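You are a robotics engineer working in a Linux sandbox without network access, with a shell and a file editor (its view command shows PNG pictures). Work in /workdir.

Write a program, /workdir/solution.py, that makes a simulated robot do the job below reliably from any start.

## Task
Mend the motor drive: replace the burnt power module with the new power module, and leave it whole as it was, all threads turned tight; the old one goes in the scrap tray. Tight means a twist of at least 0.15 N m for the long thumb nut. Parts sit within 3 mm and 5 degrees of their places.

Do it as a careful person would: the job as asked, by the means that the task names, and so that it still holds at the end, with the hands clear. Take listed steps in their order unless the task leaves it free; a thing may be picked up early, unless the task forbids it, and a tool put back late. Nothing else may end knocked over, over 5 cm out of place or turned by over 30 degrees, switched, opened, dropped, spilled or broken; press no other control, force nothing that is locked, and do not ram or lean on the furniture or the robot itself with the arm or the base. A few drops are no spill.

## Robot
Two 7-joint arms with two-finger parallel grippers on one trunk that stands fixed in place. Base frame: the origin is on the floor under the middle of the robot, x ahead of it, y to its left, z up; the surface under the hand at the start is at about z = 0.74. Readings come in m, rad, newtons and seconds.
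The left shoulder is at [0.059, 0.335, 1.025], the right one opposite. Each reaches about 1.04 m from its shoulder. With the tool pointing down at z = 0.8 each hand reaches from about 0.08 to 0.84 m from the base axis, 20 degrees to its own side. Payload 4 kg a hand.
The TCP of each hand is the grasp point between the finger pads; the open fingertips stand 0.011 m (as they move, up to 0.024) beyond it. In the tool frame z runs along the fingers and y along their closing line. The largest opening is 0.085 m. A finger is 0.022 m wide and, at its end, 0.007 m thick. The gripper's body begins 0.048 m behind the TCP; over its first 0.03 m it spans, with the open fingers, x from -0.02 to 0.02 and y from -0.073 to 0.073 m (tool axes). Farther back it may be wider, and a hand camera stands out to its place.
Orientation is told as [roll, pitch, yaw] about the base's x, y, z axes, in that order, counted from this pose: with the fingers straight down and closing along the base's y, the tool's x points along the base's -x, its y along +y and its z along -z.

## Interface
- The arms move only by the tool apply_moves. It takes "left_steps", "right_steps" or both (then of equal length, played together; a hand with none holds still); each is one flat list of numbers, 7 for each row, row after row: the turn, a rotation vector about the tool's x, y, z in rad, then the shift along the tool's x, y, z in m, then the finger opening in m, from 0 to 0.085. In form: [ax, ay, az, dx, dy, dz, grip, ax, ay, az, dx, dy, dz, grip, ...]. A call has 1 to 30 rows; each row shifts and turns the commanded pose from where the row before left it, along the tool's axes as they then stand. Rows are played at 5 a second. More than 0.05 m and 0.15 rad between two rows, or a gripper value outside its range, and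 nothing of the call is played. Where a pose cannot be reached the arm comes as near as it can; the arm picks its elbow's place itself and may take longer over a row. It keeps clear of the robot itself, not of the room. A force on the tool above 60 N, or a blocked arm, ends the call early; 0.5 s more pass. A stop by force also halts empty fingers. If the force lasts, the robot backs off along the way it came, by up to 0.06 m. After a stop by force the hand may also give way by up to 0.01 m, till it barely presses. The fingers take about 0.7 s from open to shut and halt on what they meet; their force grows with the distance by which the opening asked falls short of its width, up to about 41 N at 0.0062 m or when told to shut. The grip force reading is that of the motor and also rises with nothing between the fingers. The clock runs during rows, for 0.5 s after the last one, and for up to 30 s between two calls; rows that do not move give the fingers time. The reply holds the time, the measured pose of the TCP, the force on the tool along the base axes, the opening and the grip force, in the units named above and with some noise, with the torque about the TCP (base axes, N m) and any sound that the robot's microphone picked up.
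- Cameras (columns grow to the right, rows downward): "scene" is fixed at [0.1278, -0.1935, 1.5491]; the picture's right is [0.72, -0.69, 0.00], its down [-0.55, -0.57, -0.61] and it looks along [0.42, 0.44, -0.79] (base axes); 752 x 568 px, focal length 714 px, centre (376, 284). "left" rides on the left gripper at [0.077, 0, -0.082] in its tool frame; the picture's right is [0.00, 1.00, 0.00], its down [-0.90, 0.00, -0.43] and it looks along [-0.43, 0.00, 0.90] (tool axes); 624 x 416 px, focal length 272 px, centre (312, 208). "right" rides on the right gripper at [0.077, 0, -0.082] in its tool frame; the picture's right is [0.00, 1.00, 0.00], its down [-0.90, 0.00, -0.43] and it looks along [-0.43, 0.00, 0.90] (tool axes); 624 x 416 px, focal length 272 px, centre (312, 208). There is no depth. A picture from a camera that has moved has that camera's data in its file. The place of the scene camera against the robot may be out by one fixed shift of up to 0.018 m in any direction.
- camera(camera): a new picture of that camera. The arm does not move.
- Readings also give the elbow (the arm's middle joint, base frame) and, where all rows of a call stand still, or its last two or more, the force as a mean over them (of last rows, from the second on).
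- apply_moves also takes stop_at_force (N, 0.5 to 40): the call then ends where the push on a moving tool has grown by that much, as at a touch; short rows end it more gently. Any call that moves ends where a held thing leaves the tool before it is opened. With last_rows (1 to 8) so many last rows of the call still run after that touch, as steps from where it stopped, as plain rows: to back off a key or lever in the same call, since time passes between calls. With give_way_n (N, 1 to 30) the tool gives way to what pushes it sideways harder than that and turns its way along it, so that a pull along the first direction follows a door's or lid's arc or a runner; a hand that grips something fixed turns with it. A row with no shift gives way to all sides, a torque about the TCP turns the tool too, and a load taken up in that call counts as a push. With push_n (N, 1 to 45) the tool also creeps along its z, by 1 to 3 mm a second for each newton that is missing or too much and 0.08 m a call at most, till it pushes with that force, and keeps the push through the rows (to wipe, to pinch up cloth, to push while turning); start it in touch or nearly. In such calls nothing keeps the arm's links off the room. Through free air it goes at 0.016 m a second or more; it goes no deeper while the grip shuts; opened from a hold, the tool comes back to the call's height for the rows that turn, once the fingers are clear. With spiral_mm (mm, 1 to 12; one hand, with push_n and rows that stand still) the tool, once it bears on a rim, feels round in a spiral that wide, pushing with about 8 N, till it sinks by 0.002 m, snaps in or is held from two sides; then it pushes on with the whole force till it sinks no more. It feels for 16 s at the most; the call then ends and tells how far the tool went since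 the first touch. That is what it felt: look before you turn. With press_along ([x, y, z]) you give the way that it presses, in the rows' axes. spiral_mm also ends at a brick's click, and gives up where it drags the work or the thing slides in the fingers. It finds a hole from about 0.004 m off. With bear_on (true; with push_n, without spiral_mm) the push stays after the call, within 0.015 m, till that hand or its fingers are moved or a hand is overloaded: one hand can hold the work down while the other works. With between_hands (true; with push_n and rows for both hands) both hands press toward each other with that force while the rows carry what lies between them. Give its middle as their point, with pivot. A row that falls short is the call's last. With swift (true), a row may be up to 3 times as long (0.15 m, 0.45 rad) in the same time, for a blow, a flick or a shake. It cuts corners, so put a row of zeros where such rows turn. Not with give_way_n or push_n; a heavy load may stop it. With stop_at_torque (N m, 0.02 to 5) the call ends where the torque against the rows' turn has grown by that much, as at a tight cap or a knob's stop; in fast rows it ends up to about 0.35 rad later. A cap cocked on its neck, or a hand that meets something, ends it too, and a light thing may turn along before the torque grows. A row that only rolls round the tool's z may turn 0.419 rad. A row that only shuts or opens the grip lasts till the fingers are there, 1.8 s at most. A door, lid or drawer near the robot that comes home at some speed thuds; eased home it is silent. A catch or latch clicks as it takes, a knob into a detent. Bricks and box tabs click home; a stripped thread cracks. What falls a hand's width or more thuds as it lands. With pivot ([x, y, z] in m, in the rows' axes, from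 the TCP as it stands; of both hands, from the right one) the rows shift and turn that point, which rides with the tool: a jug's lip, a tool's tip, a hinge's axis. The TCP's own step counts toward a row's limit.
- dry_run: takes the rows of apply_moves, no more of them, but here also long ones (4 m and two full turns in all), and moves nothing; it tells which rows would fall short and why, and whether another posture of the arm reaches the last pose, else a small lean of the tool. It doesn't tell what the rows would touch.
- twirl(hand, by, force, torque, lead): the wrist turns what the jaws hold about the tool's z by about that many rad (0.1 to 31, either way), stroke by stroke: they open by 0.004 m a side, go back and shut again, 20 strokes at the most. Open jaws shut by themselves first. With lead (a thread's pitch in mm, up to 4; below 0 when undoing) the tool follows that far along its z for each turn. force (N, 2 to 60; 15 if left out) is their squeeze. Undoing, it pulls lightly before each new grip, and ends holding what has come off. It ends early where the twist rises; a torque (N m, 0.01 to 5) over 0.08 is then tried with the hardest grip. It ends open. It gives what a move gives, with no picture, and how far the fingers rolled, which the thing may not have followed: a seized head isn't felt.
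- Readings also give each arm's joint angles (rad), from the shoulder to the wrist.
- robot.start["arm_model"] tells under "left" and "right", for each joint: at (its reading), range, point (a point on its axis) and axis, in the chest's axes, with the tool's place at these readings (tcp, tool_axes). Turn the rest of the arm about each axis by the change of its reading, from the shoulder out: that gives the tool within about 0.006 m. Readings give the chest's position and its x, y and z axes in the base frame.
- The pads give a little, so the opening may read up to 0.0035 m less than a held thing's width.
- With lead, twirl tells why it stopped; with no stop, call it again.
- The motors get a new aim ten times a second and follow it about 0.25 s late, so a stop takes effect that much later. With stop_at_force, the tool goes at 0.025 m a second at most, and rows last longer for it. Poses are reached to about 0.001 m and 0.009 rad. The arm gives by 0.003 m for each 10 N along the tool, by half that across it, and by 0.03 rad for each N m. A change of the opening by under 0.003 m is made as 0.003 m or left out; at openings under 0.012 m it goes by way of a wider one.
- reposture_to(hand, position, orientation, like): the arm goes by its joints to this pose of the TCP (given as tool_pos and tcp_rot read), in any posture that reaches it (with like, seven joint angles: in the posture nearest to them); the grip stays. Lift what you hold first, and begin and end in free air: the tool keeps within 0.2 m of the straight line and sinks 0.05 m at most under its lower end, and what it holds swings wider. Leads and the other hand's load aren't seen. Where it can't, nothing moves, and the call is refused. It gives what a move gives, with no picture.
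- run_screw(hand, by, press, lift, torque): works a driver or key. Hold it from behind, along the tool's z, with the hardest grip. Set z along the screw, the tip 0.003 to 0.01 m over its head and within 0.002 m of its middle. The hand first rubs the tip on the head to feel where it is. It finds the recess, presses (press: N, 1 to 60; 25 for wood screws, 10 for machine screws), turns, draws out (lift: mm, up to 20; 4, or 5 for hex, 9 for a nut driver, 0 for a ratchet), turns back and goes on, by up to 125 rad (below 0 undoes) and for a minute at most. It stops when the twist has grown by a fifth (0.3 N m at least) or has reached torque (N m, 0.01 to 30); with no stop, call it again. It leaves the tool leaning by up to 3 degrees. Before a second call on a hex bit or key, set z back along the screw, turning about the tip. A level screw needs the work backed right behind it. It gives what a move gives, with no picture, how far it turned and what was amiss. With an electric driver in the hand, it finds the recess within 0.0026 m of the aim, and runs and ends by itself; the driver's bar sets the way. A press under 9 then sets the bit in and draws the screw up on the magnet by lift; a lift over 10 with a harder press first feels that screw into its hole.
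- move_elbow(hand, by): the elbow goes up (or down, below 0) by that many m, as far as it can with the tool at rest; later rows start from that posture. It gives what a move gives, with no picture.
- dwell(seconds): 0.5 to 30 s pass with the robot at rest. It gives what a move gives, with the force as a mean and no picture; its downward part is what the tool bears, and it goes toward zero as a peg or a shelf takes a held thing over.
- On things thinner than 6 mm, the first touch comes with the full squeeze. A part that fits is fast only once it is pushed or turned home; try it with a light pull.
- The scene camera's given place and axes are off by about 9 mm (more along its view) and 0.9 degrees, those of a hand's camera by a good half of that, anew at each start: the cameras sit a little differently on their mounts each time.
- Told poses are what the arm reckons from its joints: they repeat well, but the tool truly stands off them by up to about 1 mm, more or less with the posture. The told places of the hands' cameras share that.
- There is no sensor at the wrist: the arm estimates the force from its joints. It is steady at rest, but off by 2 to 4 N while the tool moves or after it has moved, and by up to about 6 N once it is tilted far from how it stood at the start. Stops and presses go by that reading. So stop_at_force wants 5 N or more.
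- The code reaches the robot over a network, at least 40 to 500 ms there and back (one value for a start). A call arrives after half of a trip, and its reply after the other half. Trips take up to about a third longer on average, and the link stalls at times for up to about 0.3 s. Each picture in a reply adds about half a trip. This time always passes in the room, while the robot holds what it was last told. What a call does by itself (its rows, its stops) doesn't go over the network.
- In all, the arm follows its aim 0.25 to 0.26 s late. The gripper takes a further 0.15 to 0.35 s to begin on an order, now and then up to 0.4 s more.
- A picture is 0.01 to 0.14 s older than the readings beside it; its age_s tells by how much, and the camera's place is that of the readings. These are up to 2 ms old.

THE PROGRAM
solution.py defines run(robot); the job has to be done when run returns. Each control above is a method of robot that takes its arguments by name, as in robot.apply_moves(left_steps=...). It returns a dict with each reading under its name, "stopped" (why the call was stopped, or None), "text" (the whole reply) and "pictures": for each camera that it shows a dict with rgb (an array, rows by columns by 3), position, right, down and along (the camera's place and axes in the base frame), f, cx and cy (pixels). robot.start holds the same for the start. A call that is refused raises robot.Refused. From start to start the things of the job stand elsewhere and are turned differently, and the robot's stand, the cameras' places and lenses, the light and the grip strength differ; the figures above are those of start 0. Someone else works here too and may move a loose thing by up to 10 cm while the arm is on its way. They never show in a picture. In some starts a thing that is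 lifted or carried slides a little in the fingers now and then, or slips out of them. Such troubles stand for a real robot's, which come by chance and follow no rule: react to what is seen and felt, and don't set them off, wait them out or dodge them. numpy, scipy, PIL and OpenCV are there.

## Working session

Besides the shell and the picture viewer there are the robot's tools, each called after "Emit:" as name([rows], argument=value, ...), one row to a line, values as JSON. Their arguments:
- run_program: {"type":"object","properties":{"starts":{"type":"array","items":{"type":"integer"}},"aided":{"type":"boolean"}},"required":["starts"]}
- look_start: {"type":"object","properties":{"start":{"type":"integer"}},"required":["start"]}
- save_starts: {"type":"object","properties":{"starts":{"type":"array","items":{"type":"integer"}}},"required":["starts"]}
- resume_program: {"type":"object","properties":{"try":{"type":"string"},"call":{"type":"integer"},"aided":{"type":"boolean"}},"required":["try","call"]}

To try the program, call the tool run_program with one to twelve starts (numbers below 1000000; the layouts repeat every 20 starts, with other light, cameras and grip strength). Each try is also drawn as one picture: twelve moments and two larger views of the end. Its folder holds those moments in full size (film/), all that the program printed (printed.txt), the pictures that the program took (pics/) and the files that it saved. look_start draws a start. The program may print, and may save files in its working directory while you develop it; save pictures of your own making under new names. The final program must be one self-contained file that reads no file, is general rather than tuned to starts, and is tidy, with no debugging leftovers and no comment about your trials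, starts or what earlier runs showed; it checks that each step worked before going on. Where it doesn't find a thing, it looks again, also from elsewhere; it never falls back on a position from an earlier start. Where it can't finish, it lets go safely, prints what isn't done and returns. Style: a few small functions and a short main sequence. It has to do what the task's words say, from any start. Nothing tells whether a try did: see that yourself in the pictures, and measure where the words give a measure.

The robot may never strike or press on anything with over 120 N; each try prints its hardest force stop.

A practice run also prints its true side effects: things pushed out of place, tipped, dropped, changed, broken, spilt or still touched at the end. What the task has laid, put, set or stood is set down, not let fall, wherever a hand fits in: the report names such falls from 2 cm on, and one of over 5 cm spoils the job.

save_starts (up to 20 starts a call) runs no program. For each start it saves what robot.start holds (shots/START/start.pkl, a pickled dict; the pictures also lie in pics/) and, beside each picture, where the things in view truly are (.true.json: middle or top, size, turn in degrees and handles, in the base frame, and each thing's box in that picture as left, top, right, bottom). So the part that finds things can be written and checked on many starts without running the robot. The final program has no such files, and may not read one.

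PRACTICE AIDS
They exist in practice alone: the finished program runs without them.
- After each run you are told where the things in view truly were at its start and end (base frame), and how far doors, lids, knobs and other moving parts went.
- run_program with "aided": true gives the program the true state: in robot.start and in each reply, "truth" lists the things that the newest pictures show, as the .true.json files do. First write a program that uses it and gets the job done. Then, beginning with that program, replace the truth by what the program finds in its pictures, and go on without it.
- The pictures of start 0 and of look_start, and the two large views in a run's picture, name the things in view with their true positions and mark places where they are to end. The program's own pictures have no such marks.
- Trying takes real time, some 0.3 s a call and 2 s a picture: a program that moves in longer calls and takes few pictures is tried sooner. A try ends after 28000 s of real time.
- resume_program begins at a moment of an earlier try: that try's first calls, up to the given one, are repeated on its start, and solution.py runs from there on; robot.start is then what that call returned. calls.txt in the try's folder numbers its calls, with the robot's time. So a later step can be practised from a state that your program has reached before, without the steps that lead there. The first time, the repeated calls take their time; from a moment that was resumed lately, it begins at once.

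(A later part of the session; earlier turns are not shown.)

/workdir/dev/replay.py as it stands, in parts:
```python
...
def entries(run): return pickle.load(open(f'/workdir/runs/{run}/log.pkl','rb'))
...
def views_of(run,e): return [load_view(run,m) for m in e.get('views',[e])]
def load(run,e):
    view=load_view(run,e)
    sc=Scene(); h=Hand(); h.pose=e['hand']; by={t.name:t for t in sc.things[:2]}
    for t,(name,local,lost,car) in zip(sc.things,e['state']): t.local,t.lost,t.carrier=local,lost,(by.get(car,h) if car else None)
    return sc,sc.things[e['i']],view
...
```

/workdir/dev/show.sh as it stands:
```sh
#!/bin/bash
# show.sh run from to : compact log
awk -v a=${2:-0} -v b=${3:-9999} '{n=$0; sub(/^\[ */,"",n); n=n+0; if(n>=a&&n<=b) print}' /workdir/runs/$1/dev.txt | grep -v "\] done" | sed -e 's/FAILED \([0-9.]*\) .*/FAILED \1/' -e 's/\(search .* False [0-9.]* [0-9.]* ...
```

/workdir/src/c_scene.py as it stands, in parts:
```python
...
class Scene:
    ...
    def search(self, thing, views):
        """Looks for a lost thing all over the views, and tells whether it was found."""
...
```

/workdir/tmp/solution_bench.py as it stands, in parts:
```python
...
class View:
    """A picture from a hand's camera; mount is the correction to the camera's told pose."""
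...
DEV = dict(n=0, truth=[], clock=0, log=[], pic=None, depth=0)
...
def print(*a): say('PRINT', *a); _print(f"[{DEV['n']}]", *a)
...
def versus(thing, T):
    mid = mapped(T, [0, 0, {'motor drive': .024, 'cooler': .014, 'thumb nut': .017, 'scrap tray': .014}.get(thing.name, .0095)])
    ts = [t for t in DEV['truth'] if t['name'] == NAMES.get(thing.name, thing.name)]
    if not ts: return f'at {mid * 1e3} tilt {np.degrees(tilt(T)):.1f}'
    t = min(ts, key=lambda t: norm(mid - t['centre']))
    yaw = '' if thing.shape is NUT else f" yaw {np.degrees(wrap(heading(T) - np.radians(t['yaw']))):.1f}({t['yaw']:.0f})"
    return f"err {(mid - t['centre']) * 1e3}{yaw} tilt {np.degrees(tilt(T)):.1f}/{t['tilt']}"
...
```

Emit:
run_program(starts=[60,61,62,63,64,65,66,67,68,69,70,71], aided=true)

```text
start 60: the program ran to its end; ended at 1574 s after 528 calls; force stops 0; side effects: none; picture: runs/017_start60/film.png
truly, at the start (base frame, m): motor drive base middle [0.484, 0.062, 0.764], turned -72.0 degrees; new power module middle [0.51, -0.106, 0.749], turned -88.0 degrees; module cooler middle [0.484, 0.062, 0.788], turned -72.0 degrees; long thumb nut middle [0.47, 0.103, 0.796], turned -72.0 degrees; long thumb nut middle [0.497, 0.02, 0.796], turned -72.0 degrees; burnt power module middle [0.484, 0.062, 0.764], turned -72.0 degrees; scrap top [0.484, 0.276, 0.744], turned -66.0 degrees; scrap tray middle [0.484, 0.276, 0.754], turned -66.0 degrees; yellow patch lead middle [0.513, -0.312, 0.743]; radio module middle [0.581, 0.475, 0.749], turned -90.0 degrees; yellow patch plug middle [0.622, -0.288, 0.746], turned -90.0 degrees; clip-in fan middle [0.651, 0.465, 0.749], turned -90.0 degrees; four-pole plug middle [0.576, 0.535, 0.751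], turned -90.0 degrees; yellow patch plug middle [0.622, -0.336, 0.746], turned -90.0 degrees; three-pole plug middle [0.641, 0.535, 0.751], turned -90.0 degrees
truly, at the end (base frame, m): motor drive base middle [0.483, 0.063, 0.764], turned -73.0 degrees; module cooler middle [0.484, 0.063, 0.788], turned -73.0 degrees; long thumb nut middle [0.47, 0.105, 0.797], turned 37.0 degrees; long thumb nut middle [0.496, 0.021, 0.796], turned -146.0 degrees; burnt power module middle [0.484, 0.275, 0.753], turned 25.0 degrees; scrap top [0.484, 0.276, 0.744], turned -66.0 degrees; red patch lead middle [0.513, -0.416, 0.743]; radio module middle [0.581, 0.475, 0.749], turned -90.0 degrees; four-pole plug middle [0.576, 0.535, 0.751], turned -90.0 degrees; yellow patch lead middle [0.513, -0.312, 0.743]; green patch plug middle [0.623, -0.494, 0.746], turned -90.0 degrees; red patch plug middle [0.622, -0.44, 0.746], turned -90.0 degrees; scrap tray middle [0.484, 0.276, 0.754], turned -66.0 degrees; red patch plug middle [0.622, -0.392, 0.746], turned -90.0 degrees; three-pole plug middle [0.641, 0.535, 0.751], turned -90.0 degrees; clip-in fan middle [0.651, 0.465, 0.749], turned -90.0 degrees
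[60] Trying again: the thumb nut was dropped on purpose.
[129] Trying again: the cooler was dropped on purpose.
[177] Trying again: the burnt power module was dropped on purpose.
[244] Trying again: the cooler was dropped on purpose.
[292] Trying again: the cooler was dropped on purpose.

start 61: the program ran to its end; ended at 1689 s after 593 calls; force stops 0; side effects: none; picture: runs/017_start61/film.png
truly, at the start (base frame, m): motor drive base middle [0.643, -0.081, 0.764], turned -142.0 degrees; new power module middle [0.498, -0.183, 0.749], turned -85.0 degrees; module cooler middle [0.643, -0.081, 0.788], turned -142.0 degrees; long thumb nut middle [0.677, -0.054, 0.796], turned -142.0 degrees; long thumb nut middle [0.608, -0.109, 0.796], turned -142.0 degrees; burnt power module middle [0.643, -0.081, 0.764], turned -142.0 degrees; scrap top [0.383, 0.062, 0.744], turned 166.0 degrees; scrap tray middle [0.383, 0.062, 0.754], turned 166.0 degrees; yellow patch plug middle [0.573, -0.388, 0.746], turned -90.0 degrees; yellow patch lead middle [0.464, -0.412, 0.743]; yellow patch plug middle [0.573, -0.436, 0.746], turned -90.0 degrees; red patch plug middle [0.573, -0.492, 0.746], turned -90.0 degrees; red patch lead middle [0.464, -0.516, 0.743]; radio module middle [0.53, 0.375, 0.749], turned -90.0 degrees; red patch plug middle [0.573, -0.54, 0.746], turned -90.0 degrees; clip-in fan middle [0.6, 0.365, 0.749], turned -90.0 degrees
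truly, at the end (base frame, m): motor drive base middle [0.642, -0.081, 0.764], turned -142.0 degrees; new power module middle [0.642, -0.081, 0.764], turned -141.0 degrees; module cooler middle [0.642, -0.081, 0.788], turned -141.0 degrees; long thumb nut middle [0.607, -0.108, 0.797], turned -56.0 degrees; long thumb nut middle [0.677, -0.054, 0.796], turned 85.0 degrees; burnt power module middle [0.383, 0.062, 0.753], turned -104.0 degrees; scrap top [0.383, 0.062, 0.744], turned 166.0 degrees; red patch lead middle [0.464, -0.516, 0.743]; yellow patch lead middle [0.464, -0.412, 0.743]; red patch plug middle [0.573, -0.492, 0.746], turned -90.0 degrees; yellow patch plug middle [0.573, -0.436, 0.746], turned -90.0 degrees; red patch plug middle [0.573, -0.54, 0.746], turned -90.0 degrees; yellow patch plug middle [0.573, -0.388, 0.746], turned -90.0 degrees; green patch plug middle [0.573, -0.594, 0.746], turned -90.0 degrees
[60] Trying again: the thumb nut was dropped on purpose.
[150] Trying again: the burnt power module was dropped on purpose.
[191] Trying again: the new power module was dropped on purpose.
[242] Trying again: the cooler was dropped on purpose.
[290] Trying again: the cooler was dropped on purpose.
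[342] Trying again: the cooler was dropped on purpose.

start 62: the program ran to its end; ended at 1829 s after 529 calls; force stops 0; side effects: none; picture: runs/017_start62/film.png
truly, at the start (base frame, m): motor drive base middle [0.492, 0.054, 0.764], turned -99.0 degrees; new power module middle [0.477, -0.08, 0.749], turned -78.0 degrees; module cooler middle [0.492, 0.054, 0.788], turned -99.0 degrees; long thumb nut middle [0.499, 0.097, 0.796], turned -99.0 degrees; long thumb nut middle [0.485, 0.011, 0.796], turned -99.0 degrees; scrap top [0.465, 0.264, 0.744], turned -102.0 degrees; scrap tray middle [0.465, 0.264, 0.754], turned -102.0 degrees; clip-in fan middle [0.55, 0.465, 0.749], turned -90.0 degrees; radio module middle [0.48, 0.475, 0.749], turned -90.0 degrees; yellow patch plug middle [0.523, -0.288, 0.746], turned -90.0 degrees; yellow patch lead middle [0.413, -0.312, 0.743]; yellow patch plug middle [0.523, -0.336, 0.746], turned -90.0 degrees; motor drive leaflet middle [0.795, 0.045, 0.873], turned -86.0 degrees; four-pole plug middle [0.475, 0.535, 0.751], turned -90.0 degrees; three-pole plug middle [0.54, 0.535, 0.751], turned -90.0 degrees; stub antenna middle [0.595, 0.557, 0.772], turned 90.0 degrees
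truly, at the end (base frame, m): motor drive base middle [0.49, 0.055, 0.764], turned -99.0 degrees; new power module middle [0.491, 0.055, 0.764], turned -99.0 degrees; module cooler middle [0.49, 0.054, 0.788], turned -99.0 degrees; long thumb nut middle [0.497, 0.098, 0.797], turned -1.0 degrees; long thumb nut middle [0.483, 0.011, 0.796], turned -21.0 degrees; burnt power module middle [0.465, 0.264, 0.753], turned -11.0 degrees; scrap top [0.465, 0.264, 0.744], turned -102.0 degrees; radio module middle [0.48, 0.475, 0.749], turned -90.0 degrees; red patch lead middle [0.414, -0.416, 0.743]; green patch plug middle [0.523, -0.494, 0.746], turned -90.0 degrees; red patch plug middle [0.523, -0.44, 0.746], turned -90.0 degrees; clip-in fan middle [0.55, 0.465, 0.749], turned -90.0 degrees; red patch plug middle [0.523, -0.392, 0.746], turned -90.0 degrees; stub antenna middle [0.595, 0.557, 0.772], turned 90.0 degrees; yellow patch lead middle [0.413, -0.312, 0.743]; yellow patch plug middle [0.523, -0.336, 0.746], turned -90.0 degrees
[60] Trying again: the thumb nut was dropped on purpose.
[129] Trying again: the cooler was dropped on purpose.
[200] Trying again: the new power module was dropped on purpose.
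[267] Trying again: the cooler was dropped on purpose.
[308] Trying again: the cooler was dropped on purpose.

start 63: the program ran to its end; ended at 1492 s after 504 calls; force stops 0; side effects: none; picture: runs/017_start63/film.png
truly, at the start (base frame, m): motor drive base middle [0.478, 0.075, 0.764], turned -62.0 degrees; new power module middle [0.449, -0.055, 0.749], turned -78.0 degrees; module cooler middle [0.478, 0.075, 0.788], turned -62.0 degrees; long thumb nut middle [0.457, 0.113, 0.796], turned -62.0 degrees; long thumb nut middle [0.499, 0.036, 0.796], turned -62.0 degrees; burnt power module middle [0.478, 0.075, 0.764], turned -62.0 degrees; scrap top [0.602, 0.302, 0.744], turned -112.0 degrees; scrap tray middle [0.602, 0.302, 0.754], turned -112.0 degrees; yellow patch lead middle [0.513, -0.262, 0.743]; yellow patch plug middle [0.622, -0.238, 0.746], turned -90.0 degrees; radio module middle [0.581, 0.525, 0.749], turned -90.0 degrees; yellow patch plug middle [0.622, -0.286, 0.746], turned -90.0 degrees; clip-in fan middle [0.651, 0.515, 0.749], turned -90.0 degrees; red patch lead middle [0.513, -0.366, 0.743]; four-pole plug middle [0.576, 0.585, 0.751], turned -90.0 degrees; red patch plug middle [0.622, -0.342, 0.746], turned -90.0 degrees
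truly, at the end (base frame, m): motor drive base middle [0.477, 0.073, 0.764], turned -65.0 degrees; new power module middle [0.476, 0.074, 0.764], turned -65.0 degrees; module cooler middle [0.477, 0.073, 0.788], turned -65.0 degrees; long thumb nut middle [0.459, 0.113, 0.797], turned 113.0 degrees; long thumb nut middle [0.495, 0.033, 0.796], turned -112.0 degrees; burnt power module middle [0.6, 0.302, 0.753], turned -22.0 degrees; scrap top [0.602, 0.302, 0.744], turned -112.0 degrees; red patch lead middle [0.513, -0.366, 0.743]; green patch plug middle [0.623, -0.444, 0.746], turned -90.0 degrees; red patch plug middle [0.622, -0.39, 0.746], turned -90.0 degrees; red patch plug middle [0.622, -0.342, 0.746], turned -90.0 degrees; yellow patch lead middle [0.513, -0.262, 0.743]; scrap tray middle [0.602, 0.302, 0.754], turned -112.0 degrees; yellow patch plug middle [0.622, -0.286, 0.746], turned -90.0 degrees; yellow patch plug middle [0.622, -0.238, 0.746], turned -90.0 degrees
[109] Trying again: the cooler was dropped on purpose.
[170] Trying again: the new power module is not where it was.
[222] Trying again: the cooler was dropped on purpose.

start 64: the program ran to its end; ended at 1951 s after 685 calls; force stops 0; side effects: none; picture: runs/017_start64/film.png
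truly, at the start (base frame, m): motor drive base middle [0.444, -0.043, 0.764], turned -132.0 degrees; new power module middle [0.438, -0.188, 0.749], turned -99.0 degrees; module cooler middle [0.444, -0.043, 0.788], turned -132.0 degrees; long thumb nut middle [0.473, -0.01, 0.796], turned -132.0 degrees; long thumb nut middle [0.414, -0.075, 0.796], turned -132.0 degrees; burnt power module middle [0.444, -0.043, 0.764], turned -132.0 degrees; scrap top [0.442, 0.196, 0.744], turned -82.0 degrees; scrap tray middle [0.442, 0.196, 0.754], turned -82.0 degrees; radio module middle [0.53, 0.425, 0.749], turned -90.0 degrees; clip-in fan middle [0.6, 0.415, 0.749], turned -90.0 degrees; motor drive leaflet middle [0.797, 0.053, 0.873], turned -85.0 degrees; yellow patch lead middle [0.464, -0.362, 0.743]; yellow patch plug middle [0.573, -0.338, 0.746], turned -90.0 degrees; four-pole plug middle [0.525, 0.485, 0.751], turned -90.0 degrees; three-pole plug middle [0.59, 0.485, 0.751], turned -90.0 degrees; yellow patch plug middle [0.573, -0.386, 0.746], turned -90.0 degrees
truly, at the end (base frame, m): motor drive base middle [0.441, -0.042, 0.764], turned -135.0 degrees; new power module middle [0.441, -0.042, 0.764], turned -136.0 degrees; module cooler middle [0.44, -0.041, 0.788], turned 45.0 degrees; long thumb nut middle [0.472, -0.011, 0.797], turned 22.0 degrees; long thumb nut middle [0.41, -0.073, 0.796], turned -29.0 degrees; burnt power module middle [0.441, 0.195, 0.753], turned 7.0 degrees; scrap top [0.442, 0.196, 0.744], turned -82.0 degrees; red patch lead middle [0.464, -0.466, 0.743]; four-pole plug middle [0.525, 0.485, 0.751], turned -90.0 degrees; radio module middle [0.53, 0.425, 0.749], turned -90.0 degrees; yellow patch lead middle [0.464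, -0.362, 0.743]; red patch plug middle [0.573, -0.49, 0.746], turned -90.0 degrees; red patch plug middle [0.573, -0.442, 0.746], turned -90.0 degrees; green patch plug middle [0.573, -0.544, 0.746], turned -90.0 degrees; three-pole plug middle [0.59, 0.485, 0.751], turned -90.0 degrees; yellow patch plug middle [0.573, -0.386, 0.746], turned -90.0 degrees
[110] Trying again: the cooler was dropped on purpose.
[158] Trying again: the burnt power module was dropped on purpose.
[308] Trying again: the cooler was dropped on purpose.
[358] Trying again: the cooler was dropped on purpose.
[467] Trying again: the thumb nut was dropped on purpose.

start 65: the program ran to its end; ended at 185 s after 55 calls; force stops 0; side effects: none; picture: runs/017_start65/film.png
truly, at the start (base frame, m): motor drive base middle [0.61, -0.017, 0.764], turned -113.0 degrees; new power module middle [0.481, -0.153, 0.749], turned -103.0 degrees; module cooler middle [0.61, -0.017, 0.788], turned -113.0 degrees; long thumb nut middle [0.627, 0.023, 0.796], turned -113.0 degrees; long thumb nut middle [0.593, -0.058, 0.796], turned -113.0 degrees; burnt power module middle [0.61, -0.017, 0.764], turned -113.0 degrees; scrap top [0.557, 0.231, 0.744], turned -88.0 degrees; yellow patch plug middle [0.573, -0.338, 0.746], turned -90.0 degrees; yellow patch lead middle [0.464, -0.362, 0.743]; yellow patch plug middle [0.573, -0.386, 0.746], turned -90.0 degrees; red patch plug middle [0.573, -0.442, 0.746], turned -90.0 degrees; red patch lead middle [0.464, -0.466, 0.743]; scrap tray middle [0.557, 0.231, 0.754], turned -88.0 degrees; red patch plug middle [0.573, -0.49, 0.746], turned -90.0 degrees; green patch plug middle [0.573, -0.544, 0.746], turned -90.0 degrees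; radio module middle [0.53, 0.425, 0.749], turned -90.0 degrees
truly, at the end (base frame, m): motor drive base middle [0.61, -0.017, 0.764], turned -113.0 degrees; new power module middle [0.481, -0.153, 0.749], turned -103.0 degrees; module cooler middle [0.61, -0.017, 0.788], turned -113.0 degrees; long thumb nut middle [0.627, 0.023, 0.796], turned -113.0 degrees; long thumb nut middle [0.593, -0.058, 0.796], turned -113.0 degrees; scrap top [0.557, 0.231, 0.744], turned -88.0 degrees; red patch lead middle [0.464, -0.466, 0.743]; yellow patch lead middle [0.464, -0.362, 0.743]; red patch plug middle [0.573, -0.49, 0.746], turned -90.0 degrees; red patch plug middle [0.573, -0.442, 0.746], turned -90.0 degrees; green patch plug middle [0.573, -0.544, 0.746], turned -90.0 degrees; yellow patch plug middle [0.573, -0.386, 0.746], turned -90.0 degrees; yellow patch plug middle [0.573, -0.338, 0.746], turned -90.0 degrees; scrap tray middle [0.557, 0.231, 0.754], turned -88.0 degrees
[53] Stopped: the motor drive is nowhere to be seen.
[55] Not done: scrap the burnt module.
[55] Not done: put in the new module.
[55] Not done: put back the cooler and tighten its nuts.

start 66: the program ran to its end; ended at 1459 s after 490 calls; force stops 0; side effects: none; picture: runs/017_start66/film.png
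truly, at the start (base frame, m): motor drive base middle [0.414, -0.033, 0.764], turned -42.0 degrees; new power module middle [0.454, -0.172, 0.749], turned -65.0 degrees; module cooler middle [0.414, -0.033, 0.788], turned -42.0 degrees; long thumb nut middle [0.381, -0.003, 0.796], turned -42.0 degrees; long thumb nut middle [0.447, -0.062, 0.796], turned -42.0 degrees; burnt power module middle [0.414, -0.033, 0.764], turned -42.0 degrees; scrap top [0.503, 0.17, 0.744], turned -79.0 degrees; yellow patch lead middle [0.464, -0.362, 0.743]; yellow patch plug middle [0.573, -0.338, 0.746], turned -90.0 degrees; yellow patch plug middle [0.573, -0.386, 0.746], turned -90.0 degrees; red patch plug middle [0.573, -0.442, 0.746], turned -90.0 degrees; red patch lead middle [0.464, -0.466, 0.743]; scrap tray middle [0.503, 0.17, 0.754], turned -79.0 degrees; red patch plug middle [0.573, -0.49, 0.746], turned -90.0 degrees; green patch plug middle [0.573, -0.544, 0.746], turned -90.0 degrees; radio module middle [0.53, 0.425, 0.749], turned -90.0 degrees
truly, at the end (base frame, m): motor drive base middle [0.414, -0.032, 0.764], turned -43.0 degrees; new power module middle [0.414, -0.032, 0.764], turned -43.0 degrees; module cooler middle [0.414, -0.032, 0.788], turned -43.0 degrees; long thumb nut middle [0.382, -0.003, 0.797], turned 77.0 degrees; long thumb nut middle [0.446, -0.062, 0.796], turned 69.0 degrees; burnt power module middle [0.504, 0.17, 0.753], turned -169.0 degrees; scrap top [0.503, 0.17, 0.744], turned -79.0 degrees; red patch lead middle [0.464, -0.466, 0.743]; four-pole plug middle [0.525, 0.485, 0.751], turned -90.0 degrees; radio module middle [0.53, 0.425, 0.749], turned -90.0 degrees; yellow patch lead middle [0.464, -0.362, 0.743]; red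 patch plug middle [0.573, -0.49, 0.746], turned -90.0 degrees; red patch plug middle [0.573, -0.442, 0.746], turned -90.0 degrees; green patch plug middle [0.573, -0.544, 0.746], turned -90.0 degrees; three-pole plug middle [0.59, 0.485, 0.751], turned -90.0 degrees; yellow patch plug middle [0.573, -0.386, 0.746], turned -90.0 degrees
[60] Trying again: the thumb nut was dropped on purpose.
[129] Trying again: the cooler was dropped on purpose.
[177] Trying again: the burnt power module was dropped on purpose.

start 67: the program ran to its end; ended at 1581 s after 510 calls; force stops 0; side effects: none; picture: runs/017_start67/film.png
truly, at the start (base frame, m): motor drive base middle [0.516, 0.028, 0.764], turned -41.0 degrees; new power module middle [0.631, -0.123, 0.749], turned -66.0 degrees; module cooler middle [0.516, 0.028, 0.788], turned -41.0 degrees; long thumb nut middle [0.483, 0.058, 0.796], turned -41.0 degrees; long thumb nut middle [0.549, -0.001, 0.796], turned -41.0 degrees; burnt power module middle [0.516, 0.028, 0.764], turned -41.0 degrees; scrap top [0.536, 0.252, 0.744], turned -86.0 degrees; scrap tray middle [0.536, 0.252, 0.754], turned -86.0 degrees; yellow patch plug middle [0.573, -0.288, 0.746], turned -90.0 degrees; yellow patch lead middle [0.463, -0.312, 0.743]; yellow patch plug middle [0.573, -0.336, 0.746], turned -90.0 degrees; red patch plug middle [0.573, -0.392, 0.746], turned -90.0 degrees; red patch lead middle [0.464, -0.416, 0.743]; radio module middle [0.53, 0.475, 0.749], turned -90.0 degrees; clip-in fan middle [0.6, 0.465, 0.749], turned -90.0 degrees; red patch plug middle [0.573, -0.44, 0.746], turned -90.0 degrees
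truly, at the end (base frame, m): motor drive base middle [0.515, 0.028, 0.764], turned -41.0 degrees; new power module middle [0.515, 0.028, 0.764], turned -42.0 degrees; module cooler middle [0.516, 0.028, 0.788], turned -42.0 degrees; long thumb nut middle [0.482, 0.057, 0.797], turned 5.0 degrees; long thumb nut middle [0.548, -0.001, 0.796], turned -99.0 degrees; burnt power module middle [0.535, 0.252, 0.753], turned 4.0 degrees; scrap top [0.536, 0.252, 0.744], turned -86.0 degrees; red patch lead middle [0.464, -0.416, 0.743]; radio module middle [0.53, 0.475, 0.749], turned -90.0 degrees; four-pole plug middle [0.525, 0.535, 0.751], turned -90.0 degrees; green patch plug middle [0.573, -0.494, 0.746], turned -90.0 degrees; red patch plug middle [0.573, -0.44, 0.746], turned -90.0 degrees; three-pole plug middle [0.59, 0.535, 0.751], turned -90.0 degrees; red patch plug middle [0.573, -0.392, 0.746], turned -90.0 degrees; clip-in fan middle [0.6, 0.465, 0.749], turned -90.0 degrees; yellow patch lead middle [0.463, -0.312, 0.743]
[87] Trying again: the thumb nut was dropped on purpose.
[167] Trying again: the cooler slipped out of the fingers.
[210] Trying again: the burnt power module was dropped on purpose.
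[252] Trying again: the new power module was dropped on purpose.

start 68: the program ran to its end; ended at 1646 s after 598 calls; force stops 0; side effects: none; picture: runs/017_start68/film.png
truly, at the start (base frame, m): motor drive base middle [0.6, -0.106, 0.764], turned -141.0 degrees; new power module middle [0.487, -0.253, 0.749], turned -100.0 degrees; module cooler middle [0.6, -0.106, 0.788], turned -141.0 degrees; long thumb nut middle [0.634, -0.079, 0.796], turned -141.0 degrees; long thumb nut middle [0.566, -0.134, 0.796], turned -141.0 degrees; burnt power module middle [0.6, -0.106, 0.764], turned -141.0 degrees; scrap top [0.454, 0.112, 0.744], turned -57.0 degrees; scrap tray middle [0.454, 0.112, 0.754], turned -57.0 degrees; clip-in fan middle [0.6, 0.315, 0.749], turned -90.0 degrees; radio module middle [0.53, 0.325, 0.749], turned -90.0 degrees; yellow patch lead middle [0.464, -0.462, 0.743]; yellow patch plug middle [0.573, -0.438, 0.746], turned -90.0 degrees; four-pole plug middle [0.525, 0.385, 0.751], turned -90.0 degrees; motor drive leaflet middle [0.871, -0.037, 0.873], turned -73.0 degrees; three-pole plug middle [0.59, 0.385, 0.751], turned -90.0 degrees; yellow patch plug middle [0.573, -0.486, 0.746], turned -90.0 degrees
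truly, at the end (base frame, m): motor drive base middle [0.6, -0.107, 0.764], turned -142.0 degrees; new power module middle [0.6, -0.107, 0.764], turned -142.0 degrees; module cooler middle [0.599, -0.107, 0.788], turned -142.0 degrees; long thumb nut middle [0.635, -0.08, 0.797], turned -65.0 degrees; long thumb nut middle [0.565, -0.134, 0.796], turned 158.0 degrees; burnt power module middle [0.455, 0.113, 0.753], turned -147.0 degrees; scrap top [0.454, 0.112, 0.744], turned -57.0 degrees; yellow patch lead middle [0.464, -0.462, 0.743]; red patch lead middle [0.464, -0.566, 0.743]; four-pole plug middle [0.525, 0.385, 0.751], turned -90.0 degrees; node chassis middle [0.55, 0.51, 0.761], turned -90.0 degrees; yellow patch plug middle [0.573, -0.486, 0.746], turned -90.0 degrees; yellow patch plug middle [0.573, -0.438, 0.746], turned -90.0 degrees; red patch plug middle [0.573, -0.542, 0.746], turned -90.0 degrees; radio module middle [0.53, 0.325, 0.749], turned -90.0 degrees; computer board middle [0.54, 0.675, 0.771], turned -90.0 degrees
[108] Trying again: the cooler was dropped on purpose.
[179] Trying again: the new power module was dropped on purpose.
[330] Trying again: the cooler was dropped on purpose.
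[403] Trying again: the thumb nut was dropped on purpose.

start 69: the program ran to its end; ended at 256 s after 68 calls; force stops 0; side effects: none; picture: runs/017_start69/film.png
truly, at the start (base frame, m): motor drive base middle [0.612, 0.071, 0.764], turned -122.0 degrees; new power module middle [0.486, -0.085, 0.749], turned -84.0 degrees; module cooler middle [0.612, 0.071, 0.788], turned -122.0 degrees; long thumb nut middle [0.635, 0.108, 0.796], turned -122.0 degrees; long thumb nut middle [0.588, 0.034, 0.796], turned -122.0 degrees; burnt power module middle [0.612, 0.071, 0.764], turned -122.0 degrees; scrap top [0.424, 0.088, 0.744], turned -101.0 degrees; yellow patch plug middle [0.573, -0.238, 0.746], turned -90.0 degrees; yellow patch lead middle [0.463, -0.262, 0.743]; yellow patch plug middle [0.573, -0.286, 0.746], turned -90.0 degrees; red patch plug middle [0.573, -0.342, 0.746], turned -90.0 degrees; red patch lead middle [0.464, -0.366, 0.743]; red patch plug middle [0.573, -0.39, 0.746], turned -90.0 degrees; radio module middle [0.53, 0.525, 0.749], turned -90.0 degrees; clip-in fan middle [0.6, 0.515, 0.749], turned -90.0 degrees; scrap tray middle [0.424, 0.088, 0.754], turned -101.0 degrees
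truly, at the end (base frame, m): motor drive base middle [0.612, 0.071, 0.764], turned -122.0 degrees; new power module middle [0.486, -0.085, 0.749], turned -84.0 degrees; module cooler middle [0.612, 0.071, 0.788], turned -122.0 degrees; long thumb nut middle [0.635, 0.108, 0.796], turned -122.0 degrees; long thumb nut middle [0.588, 0.034, 0.796], turned -122.0 degrees; burnt power module middle [0.612, 0.071, 0.764], turned -122.0 degrees; scrap top [0.424, 0.088, 0.744], turned -101.0 degrees; radio module middle [0.53, 0.525, 0.749], turned -90.0 degrees; red patch lead middle [0.464, -0.366, 0.743]; four-pole plug middle [0.525, 0.585, 0.751], turned -90.0 degrees; green patch plug middle [0.573, -0.444, 0.746], turned -90.0 degrees; red patch plug middle [0.573, -0.39, 0.746], turned -90.0 degrees; clip-in fan middle [0.6, 0.515, 0.749], turned -90.0 degrees; three-pole plug middle [0.59, 0.585, 0.751], turned -90.0 degrees; red patch plug middle [0.573, -0.342, 0.746], turned -90.0 degrees; yellow patch lead middle [0.463, -0.262, 0.743]
[66] Stopped: the motor drive is nowhere to be seen.
[68] Not done: scrap the burnt module.
[68] Not done: put in the new module.
[68] Not done: put back the cooler and tighten its nuts.

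start 70: the program ran to its end; ended at 1739 s after 635 calls; force stops 0; side effects: none; picture: runs/017_start70/film.png
truly, at the start (base frame, m): motor drive base middle [0.479, 0.161, 0.764], turned -96.0 degrees; new power module middle [0.522, -0.096, 0.749], turned -86.0 degrees; module cooler middle [0.479, 0.161, 0.788], turned -96.0 degrees; long thumb nut middle [0.483, 0.204, 0.796], turned -96.0 degrees; long thumb nut middle [0.474, 0.117, 0.796], turned -96.0 degrees; burnt power module middle [0.479, 0.161, 0.764], turned -96.0 degrees; scrap top [0.632, 0.168, 0.744], turned -97.0 degrees; radio module middle [0.581, 0.425, 0.749], turned -90.0 degrees; four-pole plug middle [0.576, 0.485, 0.751], turned -90.0 degrees; clip-in fan middle [0.651, 0.415, 0.749], turned -90.0 degrees; three-pole plug middle [0.641, 0.485, 0.751], turned -90.0 degrees; scrap tray middle [0.632, 0.168, 0.754], turned -97.0 degrees; stub antenna middle [0.696, 0.507, 0.772], turned 90.0 degrees; brass thumb nut middle [0.695, 0.545, 0.755], turned 90.0 degrees; node chassis middle [0.6, 0.61, 0.761], turned -90.0 degrees; brass thumb nut middle [0.695, 0.585, 0.755], turned 90.0 degrees
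truly, at the end (base frame, m): motor drive base middle [0.473, 0.161, 0.764], turned -104.0 degrees; new power module middle [0.473, 0.161, 0.764], turned -104.0 degrees; module cooler middle [0.473, 0.161, 0.788], turned -104.0 degrees; long thumb nut middle [0.484, 0.204, 0.797], turned 112.0 degrees; long thumb nut middle [0.463, 0.119, 0.796], turned -121.0 degrees; burnt power module middle [0.633, 0.169, 0.753], turned -97.0 degrees; scrap top [0.632, 0.168, 0.744], turned -97.0 degrees; red patch lead middle [0.513, -0.466, 0.743]; four-pole plug middle [0.576, 0.485, 0.751], turned -90.0 degrees; yellow patch lead middle [0.513, -0.362, 0.743]; radio module middle [0.581, 0.425, 0.749], turned -90.0 degrees; red patch plug middle [0.622, -0.442, 0.746], turned -90.0 degrees; three-pole plug middle [0.641, 0.485, 0.751], turned -90.0 degrees; yellow patch plug middle [0.622, -0.386, 0.746], turned -90.0 degrees; node chassis middle [0.6, 0.61, 0.761], turned -90.0 degrees; clip-in fan middle [0.651, 0.415, 0.749], turned -90.0 degrees
[59] Trying again: the thumb nut was dropped on purpose.
[106] Trying again: the thumb nut slipped out of the fingers.
[127] Trying again: the cooler was dropped on purpose.
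[188] Trying again: the new power module slipped out of the fingers.
[256] Trying again: the cooler was dropped on purpose.
[302] Trying again: the cooler was dropped on purpose.
[367] Trying again: the thumb nut is not where it was.

start 71: the program ran to its end; ended at 158 s after 41 calls; force stops 0; side effects: none; picture: runs/017_start71/film.png
truly, at the start (base frame, m): motor drive base middle [0.399, 0.015, 0.764], turned -95.0 degrees; new power module middle [0.503, -0.195, 0.749], turned -80.0 degrees; module cooler middle [0.399, 0.015, 0.788], turned -95.0 degrees; long thumb nut middle [0.403, 0.059, 0.796], turned -95.0 degrees; long thumb nut middle [0.396, -0.029, 0.796], turned -95.0 degrees; scrap top [0.438, 0.229, 0.744], turned -119.0 degrees; scrap tray middle [0.438, 0.229, 0.754], turned -119.0 degrees; radio module middle [0.48, 0.425, 0.749], turned -90.0 degrees; clip-in fan middle [0.55, 0.415, 0.749], turned -90.0 degrees; yellow patch plug middle [0.523, -0.338, 0.746], turned -90.0 degrees; yellow patch plug middle [0.523, -0.386, 0.746], turned -90.0 degrees; yellow patch lead middle [0.414, -0.362, 0.743]; four-pole plug middle [0.475, 0.485, 0.751], turned -90.0 degrees; three-pole plug middle [0.54, 0.485, 0.751], turned -90.0 degrees; motor drive leaflet middle [0.781, 0.137, 0.873], turned -98.0 degrees; stub antenna middle [0.595, 0.507, 0.772], turned 90.0 degrees
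truly, at the end (base frame, m): motor drive base middle [0.399, 0.015, 0.764], turned -95.0 degrees; new power module middle [0.503, -0.195, 0.749], turned -80.0 degrees; module cooler middle [0.399, 0.015, 0.788], turned -95.0 degrees; long thumb nut middle [0.403, 0.059, 0.796], turned -95.0 degrees; long thumb nut middle [0.396, -0.029, 0.796], turned -95.0 degrees; burnt power module middle [0.399, 0.015, 0.764], turned -95.0 degrees; scrap top [0.438, 0.229, 0.744], turned -119.0 degrees; four-pole plug middle [0.475, 0.485, 0.751], turned -90.0 degrees; red patch lead middle [0.414, -0.466, 0.743]; radio module middle [0.48, 0.425, 0.749], turned -90.0 degrees; red patch plug middle [0.523, -0.49, 0.746], turned -90.0 degrees; red patch plug middle [0.523, -0.442, 0.746], turned -90.0 degrees; three-pole plug middle [0.54, 0.485, 0.751], turned -90.0 degrees; green patch plug middle [0.523, -0.544, 0.746], turned -90.0 degrees; yellow patch lead middle [0.414, -0.362, 0.743]; yellow patch plug middle [0.523, -0.386, 0.746], turned -90.0 degrees
[40] Stopped: the motor drive is nowhere to be seen.
[41] Not done: scrap the burnt module.
[41] Not done: put in the new module.
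[41] Not done: put back the cooler and tighten its nuts.
```

```bash
cd /workdir; for s in 65 69 71; do dev/show.sh 017_start$s 0 70 150 | grep -v reposture; echo; done; cat tmp/bench1.txt | grep -vc "^ok"; wc -l tmp/bench1.txt; grep -v "^ok" tmp/bench1.txt
```

```text
[ 0 0.0] search drv False 0.00 0.1s
[ 0 0.0] search scrap tray False 0.00 0.0s
[ 0 0.0] search new pm True 0.54 1.0s err [11.6 -0.4 0.5] yaw -0.4(-103) tilt 0.0/0
[ 1 9.2] search drv False 0.00 0.0s
[ 1 9.2] search scrap tray True 0.64 2.0s err [ 0.4 3.1 -0. ] yaw 180.0(-88) tilt 0.0/0
[ 2 19.5] STEP recover []
[ 8 29.6] search drv False 0.32 6.6s
[ 14 49.1] search drv True 0.36 7.0s err [-6.8 -0.4 0. ] yaw 0.4(-113) tilt 0.0/0
[ 20 69.8] search drv False 0.33 8.3s
[ 26 91.3] search drv False 0.00 0.1s
[ 32 104.3] search drv False 0.00 0.1s
[ 39 119.3] search drv False 0.37 9.0s
[ 46 145.7] search drv True 0.46 9.1s err [ 0. -3.1 0. ] yaw 0.5(-113) tilt 0.0/0
[ 53 171.4] search drv False 0.33 7.2s
[ 53 171.4] PRINT Stopped: the drv is nowhere to be seen.
[ 55 184.9] PRINT Not done: scrap the burnt module.
[ 55 184.9] PRINT Not done: put in the new module.
[ 55 184.9] PRINT Not done: put back the cooler and tighten its nuts.
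[ 55 184.9] END cpu 54.448325441

[ 0 0.0] search drv False 0.00 0.0s
[ 0 0.0] search scrap tray False 0.00 0.0s
[ 0 0.0] search new pm True 0.45 1.2s err [-1.8 -3.8 0.5] yaw 0.0(-84) tilt 0.0/0
[ 1 9.6] search drv False 0.00 0.0s
[ 1 9.6] search scrap tray False 0.00 0.1s
[ 2 18.4] STEP recover []
[ 8 30.6] search drv True 0.40 4.9s err [-4.7 -2.6 0. ] yaw -179.3(-122) tilt 0.0/0
[ 15 55.2] search drv False 0.27 8.4s
[ 21 79.5] search drv True 0.40 7.9s err [-0.9 0.3 0. ] yaw -179.9(-122) tilt 0.0/0
[ 27 103.5] search drv False 0.28 8.1s
[ 34 129.8] search drv False 0.00 0.1s
[ 40 145.8] search drv False 0.00 0.1s
[ 47 165.4] search drv True 0.44 7.9s err [-0.5 -3.5 0. ] yaw 0.9(-122) tilt 0.0/0
[ 54 194.0] search drv False 0.26 9.4s
[ 60 219.6] search drv True 0.39 5.3s err [0.5 3.4 0. ] yaw 1.2(-122) tilt 0.0/0
[ 66 241.5] search drv False 0.30 5.9s
[ 66 241.5] PRINT Stopped: the drv is nowhere to be seen.
[ 68 255.5] PRINT Not done: scrap the burnt module.
[ 68 255.5] PRINT Not done: put in the new module.
[ 68 255.5] PRINT Not done: put back the cooler and tighten its nuts.
[ 68 255.5] END cpu 63.431173814

[ 0 0.0] search drv False 0.00 0.1s
[ 0 0.0] search scrap tray False 0.00 0.1s
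[ 0 0.0] search new pm True 0.50 1.0s err [-5.4 -5.2 0.5] yaw 0.6(-80) tilt 0.0/0
[ 1 9.6] search drv False 0.00 0.1s
[ 1 9.6] search scrap tray True 0.68 2.0s err [-3.7 8.1 0. ] yaw 179.6(-119) tilt 0.0/0
[ 2 20.4] STEP recover []
[ 8 31.0] search drv False 0.36 6.9s
[ 14 51.3] search drv False 0.34 9.3s
[ 20 74.8] search drv False 0.33 9.4s
[ 26 97.6] search drv False 0.37 9.0s
[ 33 122.2] search drv False 0.20 6.7s
[ 40 147.2] search drv False 0.22 4.6s
[ 40 147.2] PRINT Stopped: the drv is nowhere to be seen.
[ 41 158.0] PRINT Not done: scrap the burnt module.
[ 41 158.0] PRINT Not done: put in the new module.
[ 41 158.0] PRINT Not done: put back the cooler and tighten its nuts.
[ 41 158.0] END cpu 52.519285669

2
98 tmp/bench1.txt
MISS  016_43:76:5 thumb  d0.28 h0.89 t0 z0.819 s0.27 5s  
MISS  016_44:480:5 thumb  d0.31 h0.89 t0 z0.797 s0.27 5s  
```

```bash
cd /workdir/dev; export OMP_NUM_THREADS=1; cat > t17.py <<'E'
from replay import *
View.meta=None
run=sys.argv[1]
for e in entries(run):
    if e['kind']=='search' and e['i']==0 and len(e['views'])>1 and e['hand'][2,3]>0.95:
        S.DEV['truth']=[x for f in entries(run) for x in f['truth'] if 'base' in x['name']][:1]; out=[]
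        for v in views_of(run,e):
            sc,t,_=load(run,e); t.local=None; t.lost=True; S.DEV['ident']=0
            r=sc.search(t,[v]); out.append(f"{S.DEV['ident']:.2f} "+(versus(t,t.pose).split(' tilt')[0][4:] if r else '-'))
        print(run[-2:],e['n'],f"d{norm((S.DEV['truth'][0]['centre']-e['hand'][:3,3])[:2]):.2f}",' | '.join(out),flush=True)
E
(python t17.py 017_start65; python t17.py 017_start71) > ../tmp/a.txt & python t17.py 017_start69; wait; cat ../tmp/a.txt
```

```text
69 8 d0.22 0.58 [-1.4 -3.6  0. ] yaw 0.4(-122) | 0.00 - | 0.48 [-4.9 -2.6  0. ] yaw 0.3(-122)
69 21 d0.12 0.59 [ 3.4 -2.3  0. ] yaw -0.1(-122) | 0.61 [1.9 4.9 0. ] yaw 0.0(-122) | 0.58 [-4.6  1.6 -0. ] yaw 0.1(-122)
69 34 d0.32 0.00 - | 0.00 - | 0.00 -
69 40 d0.27 0.00 - | 0.00 - | 0.00 -
69 47 d0.19 0.51 [ 1.1 -4.4  0. ] yaw 0.3(-122) | 0.48 [ 0.1 -0.6 -0. ] yaw 0.3(-122) | 0.36 [157.2 -78.3   0. ] yaw 21.3(-122)
69 60 d0.06 0.67 [ 2.9 -1.8  0. ] yaw -0.0(-122) | 0.54 [0.5 5.1 0. ] yaw 0.1(-122) | 0.52 [-5.7  0.9  0. ] yaw 0.0(-122)
65 8 d0.15 0.65 [-3.1 11.   0. ] yaw 0.1(-113) | 0.34 - | 0.59 [ 6.5 -9.6  0. ] yaw 0.0(-113)
65 14 d0.18 0.00 - | 0.59 [-9.7 -7.1  0. ] yaw 0.3(-113) | 0.62 [ 8.7 -5.5  0. ] yaw 0.1(-113)
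65 26 d0.28 0.00 - | 0.00 - | 0.00 -
65 32 d0.29 0.00 - | 0.00 - | 0.00 -
65 39 d0.11 0.64 [-0.6 11.3  0. ] yaw 0.1(-113) | 0.62 [-11.1  -4.8   0. ] yaw 0.1(-113) | 0.52 [  6.5 -11.2   0. ] yaw 0.3(-113)
65 46 d0.14 0.59 [ 0.4 -0.3  0. ] yaw 0.7(-113) | 0.38 [-0.4 -3.9  0. ] yaw 0.5(-113) | 0.56 [ 2.1 -3.3  0. ] yaw 0.5(-113)
71 8 d0.17 0.45 [ 5.3 -3.3  0. ] yaw -0.2(-95) | 0.49 [0.5 4.2 0. ] yaw 0.1(-95) | 0.00 -
71 14 d0.15 0.49 [5.7 3.3 0. ] yaw -0.2(-95) | 0.50 [-1.6  5.5  0. ] yaw -0.2(-95) | 0.52 [-4.3 -2.1  0. ] yaw -0.0(-95)
71 20 d0.14 0.50 [ 3.1 -2.5 -0. ] yaw -0.2(-95) | 0.60 [-1.9  4.4  0. ] yaw -0.5(-95) | 0.52 [-6.2 -2.8  0. ] yaw -0.2(-95)
71 26 d0.12 0.33 - | 0.00 - | 0.49 [-5.5 -3.8  0. ] yaw 0.2(-95)
71 33 d0.29 0.00 - | 0.21 - | 0.00 -
71 40 d0.27 0.30 - | 0.00 - | 0.28 -
```

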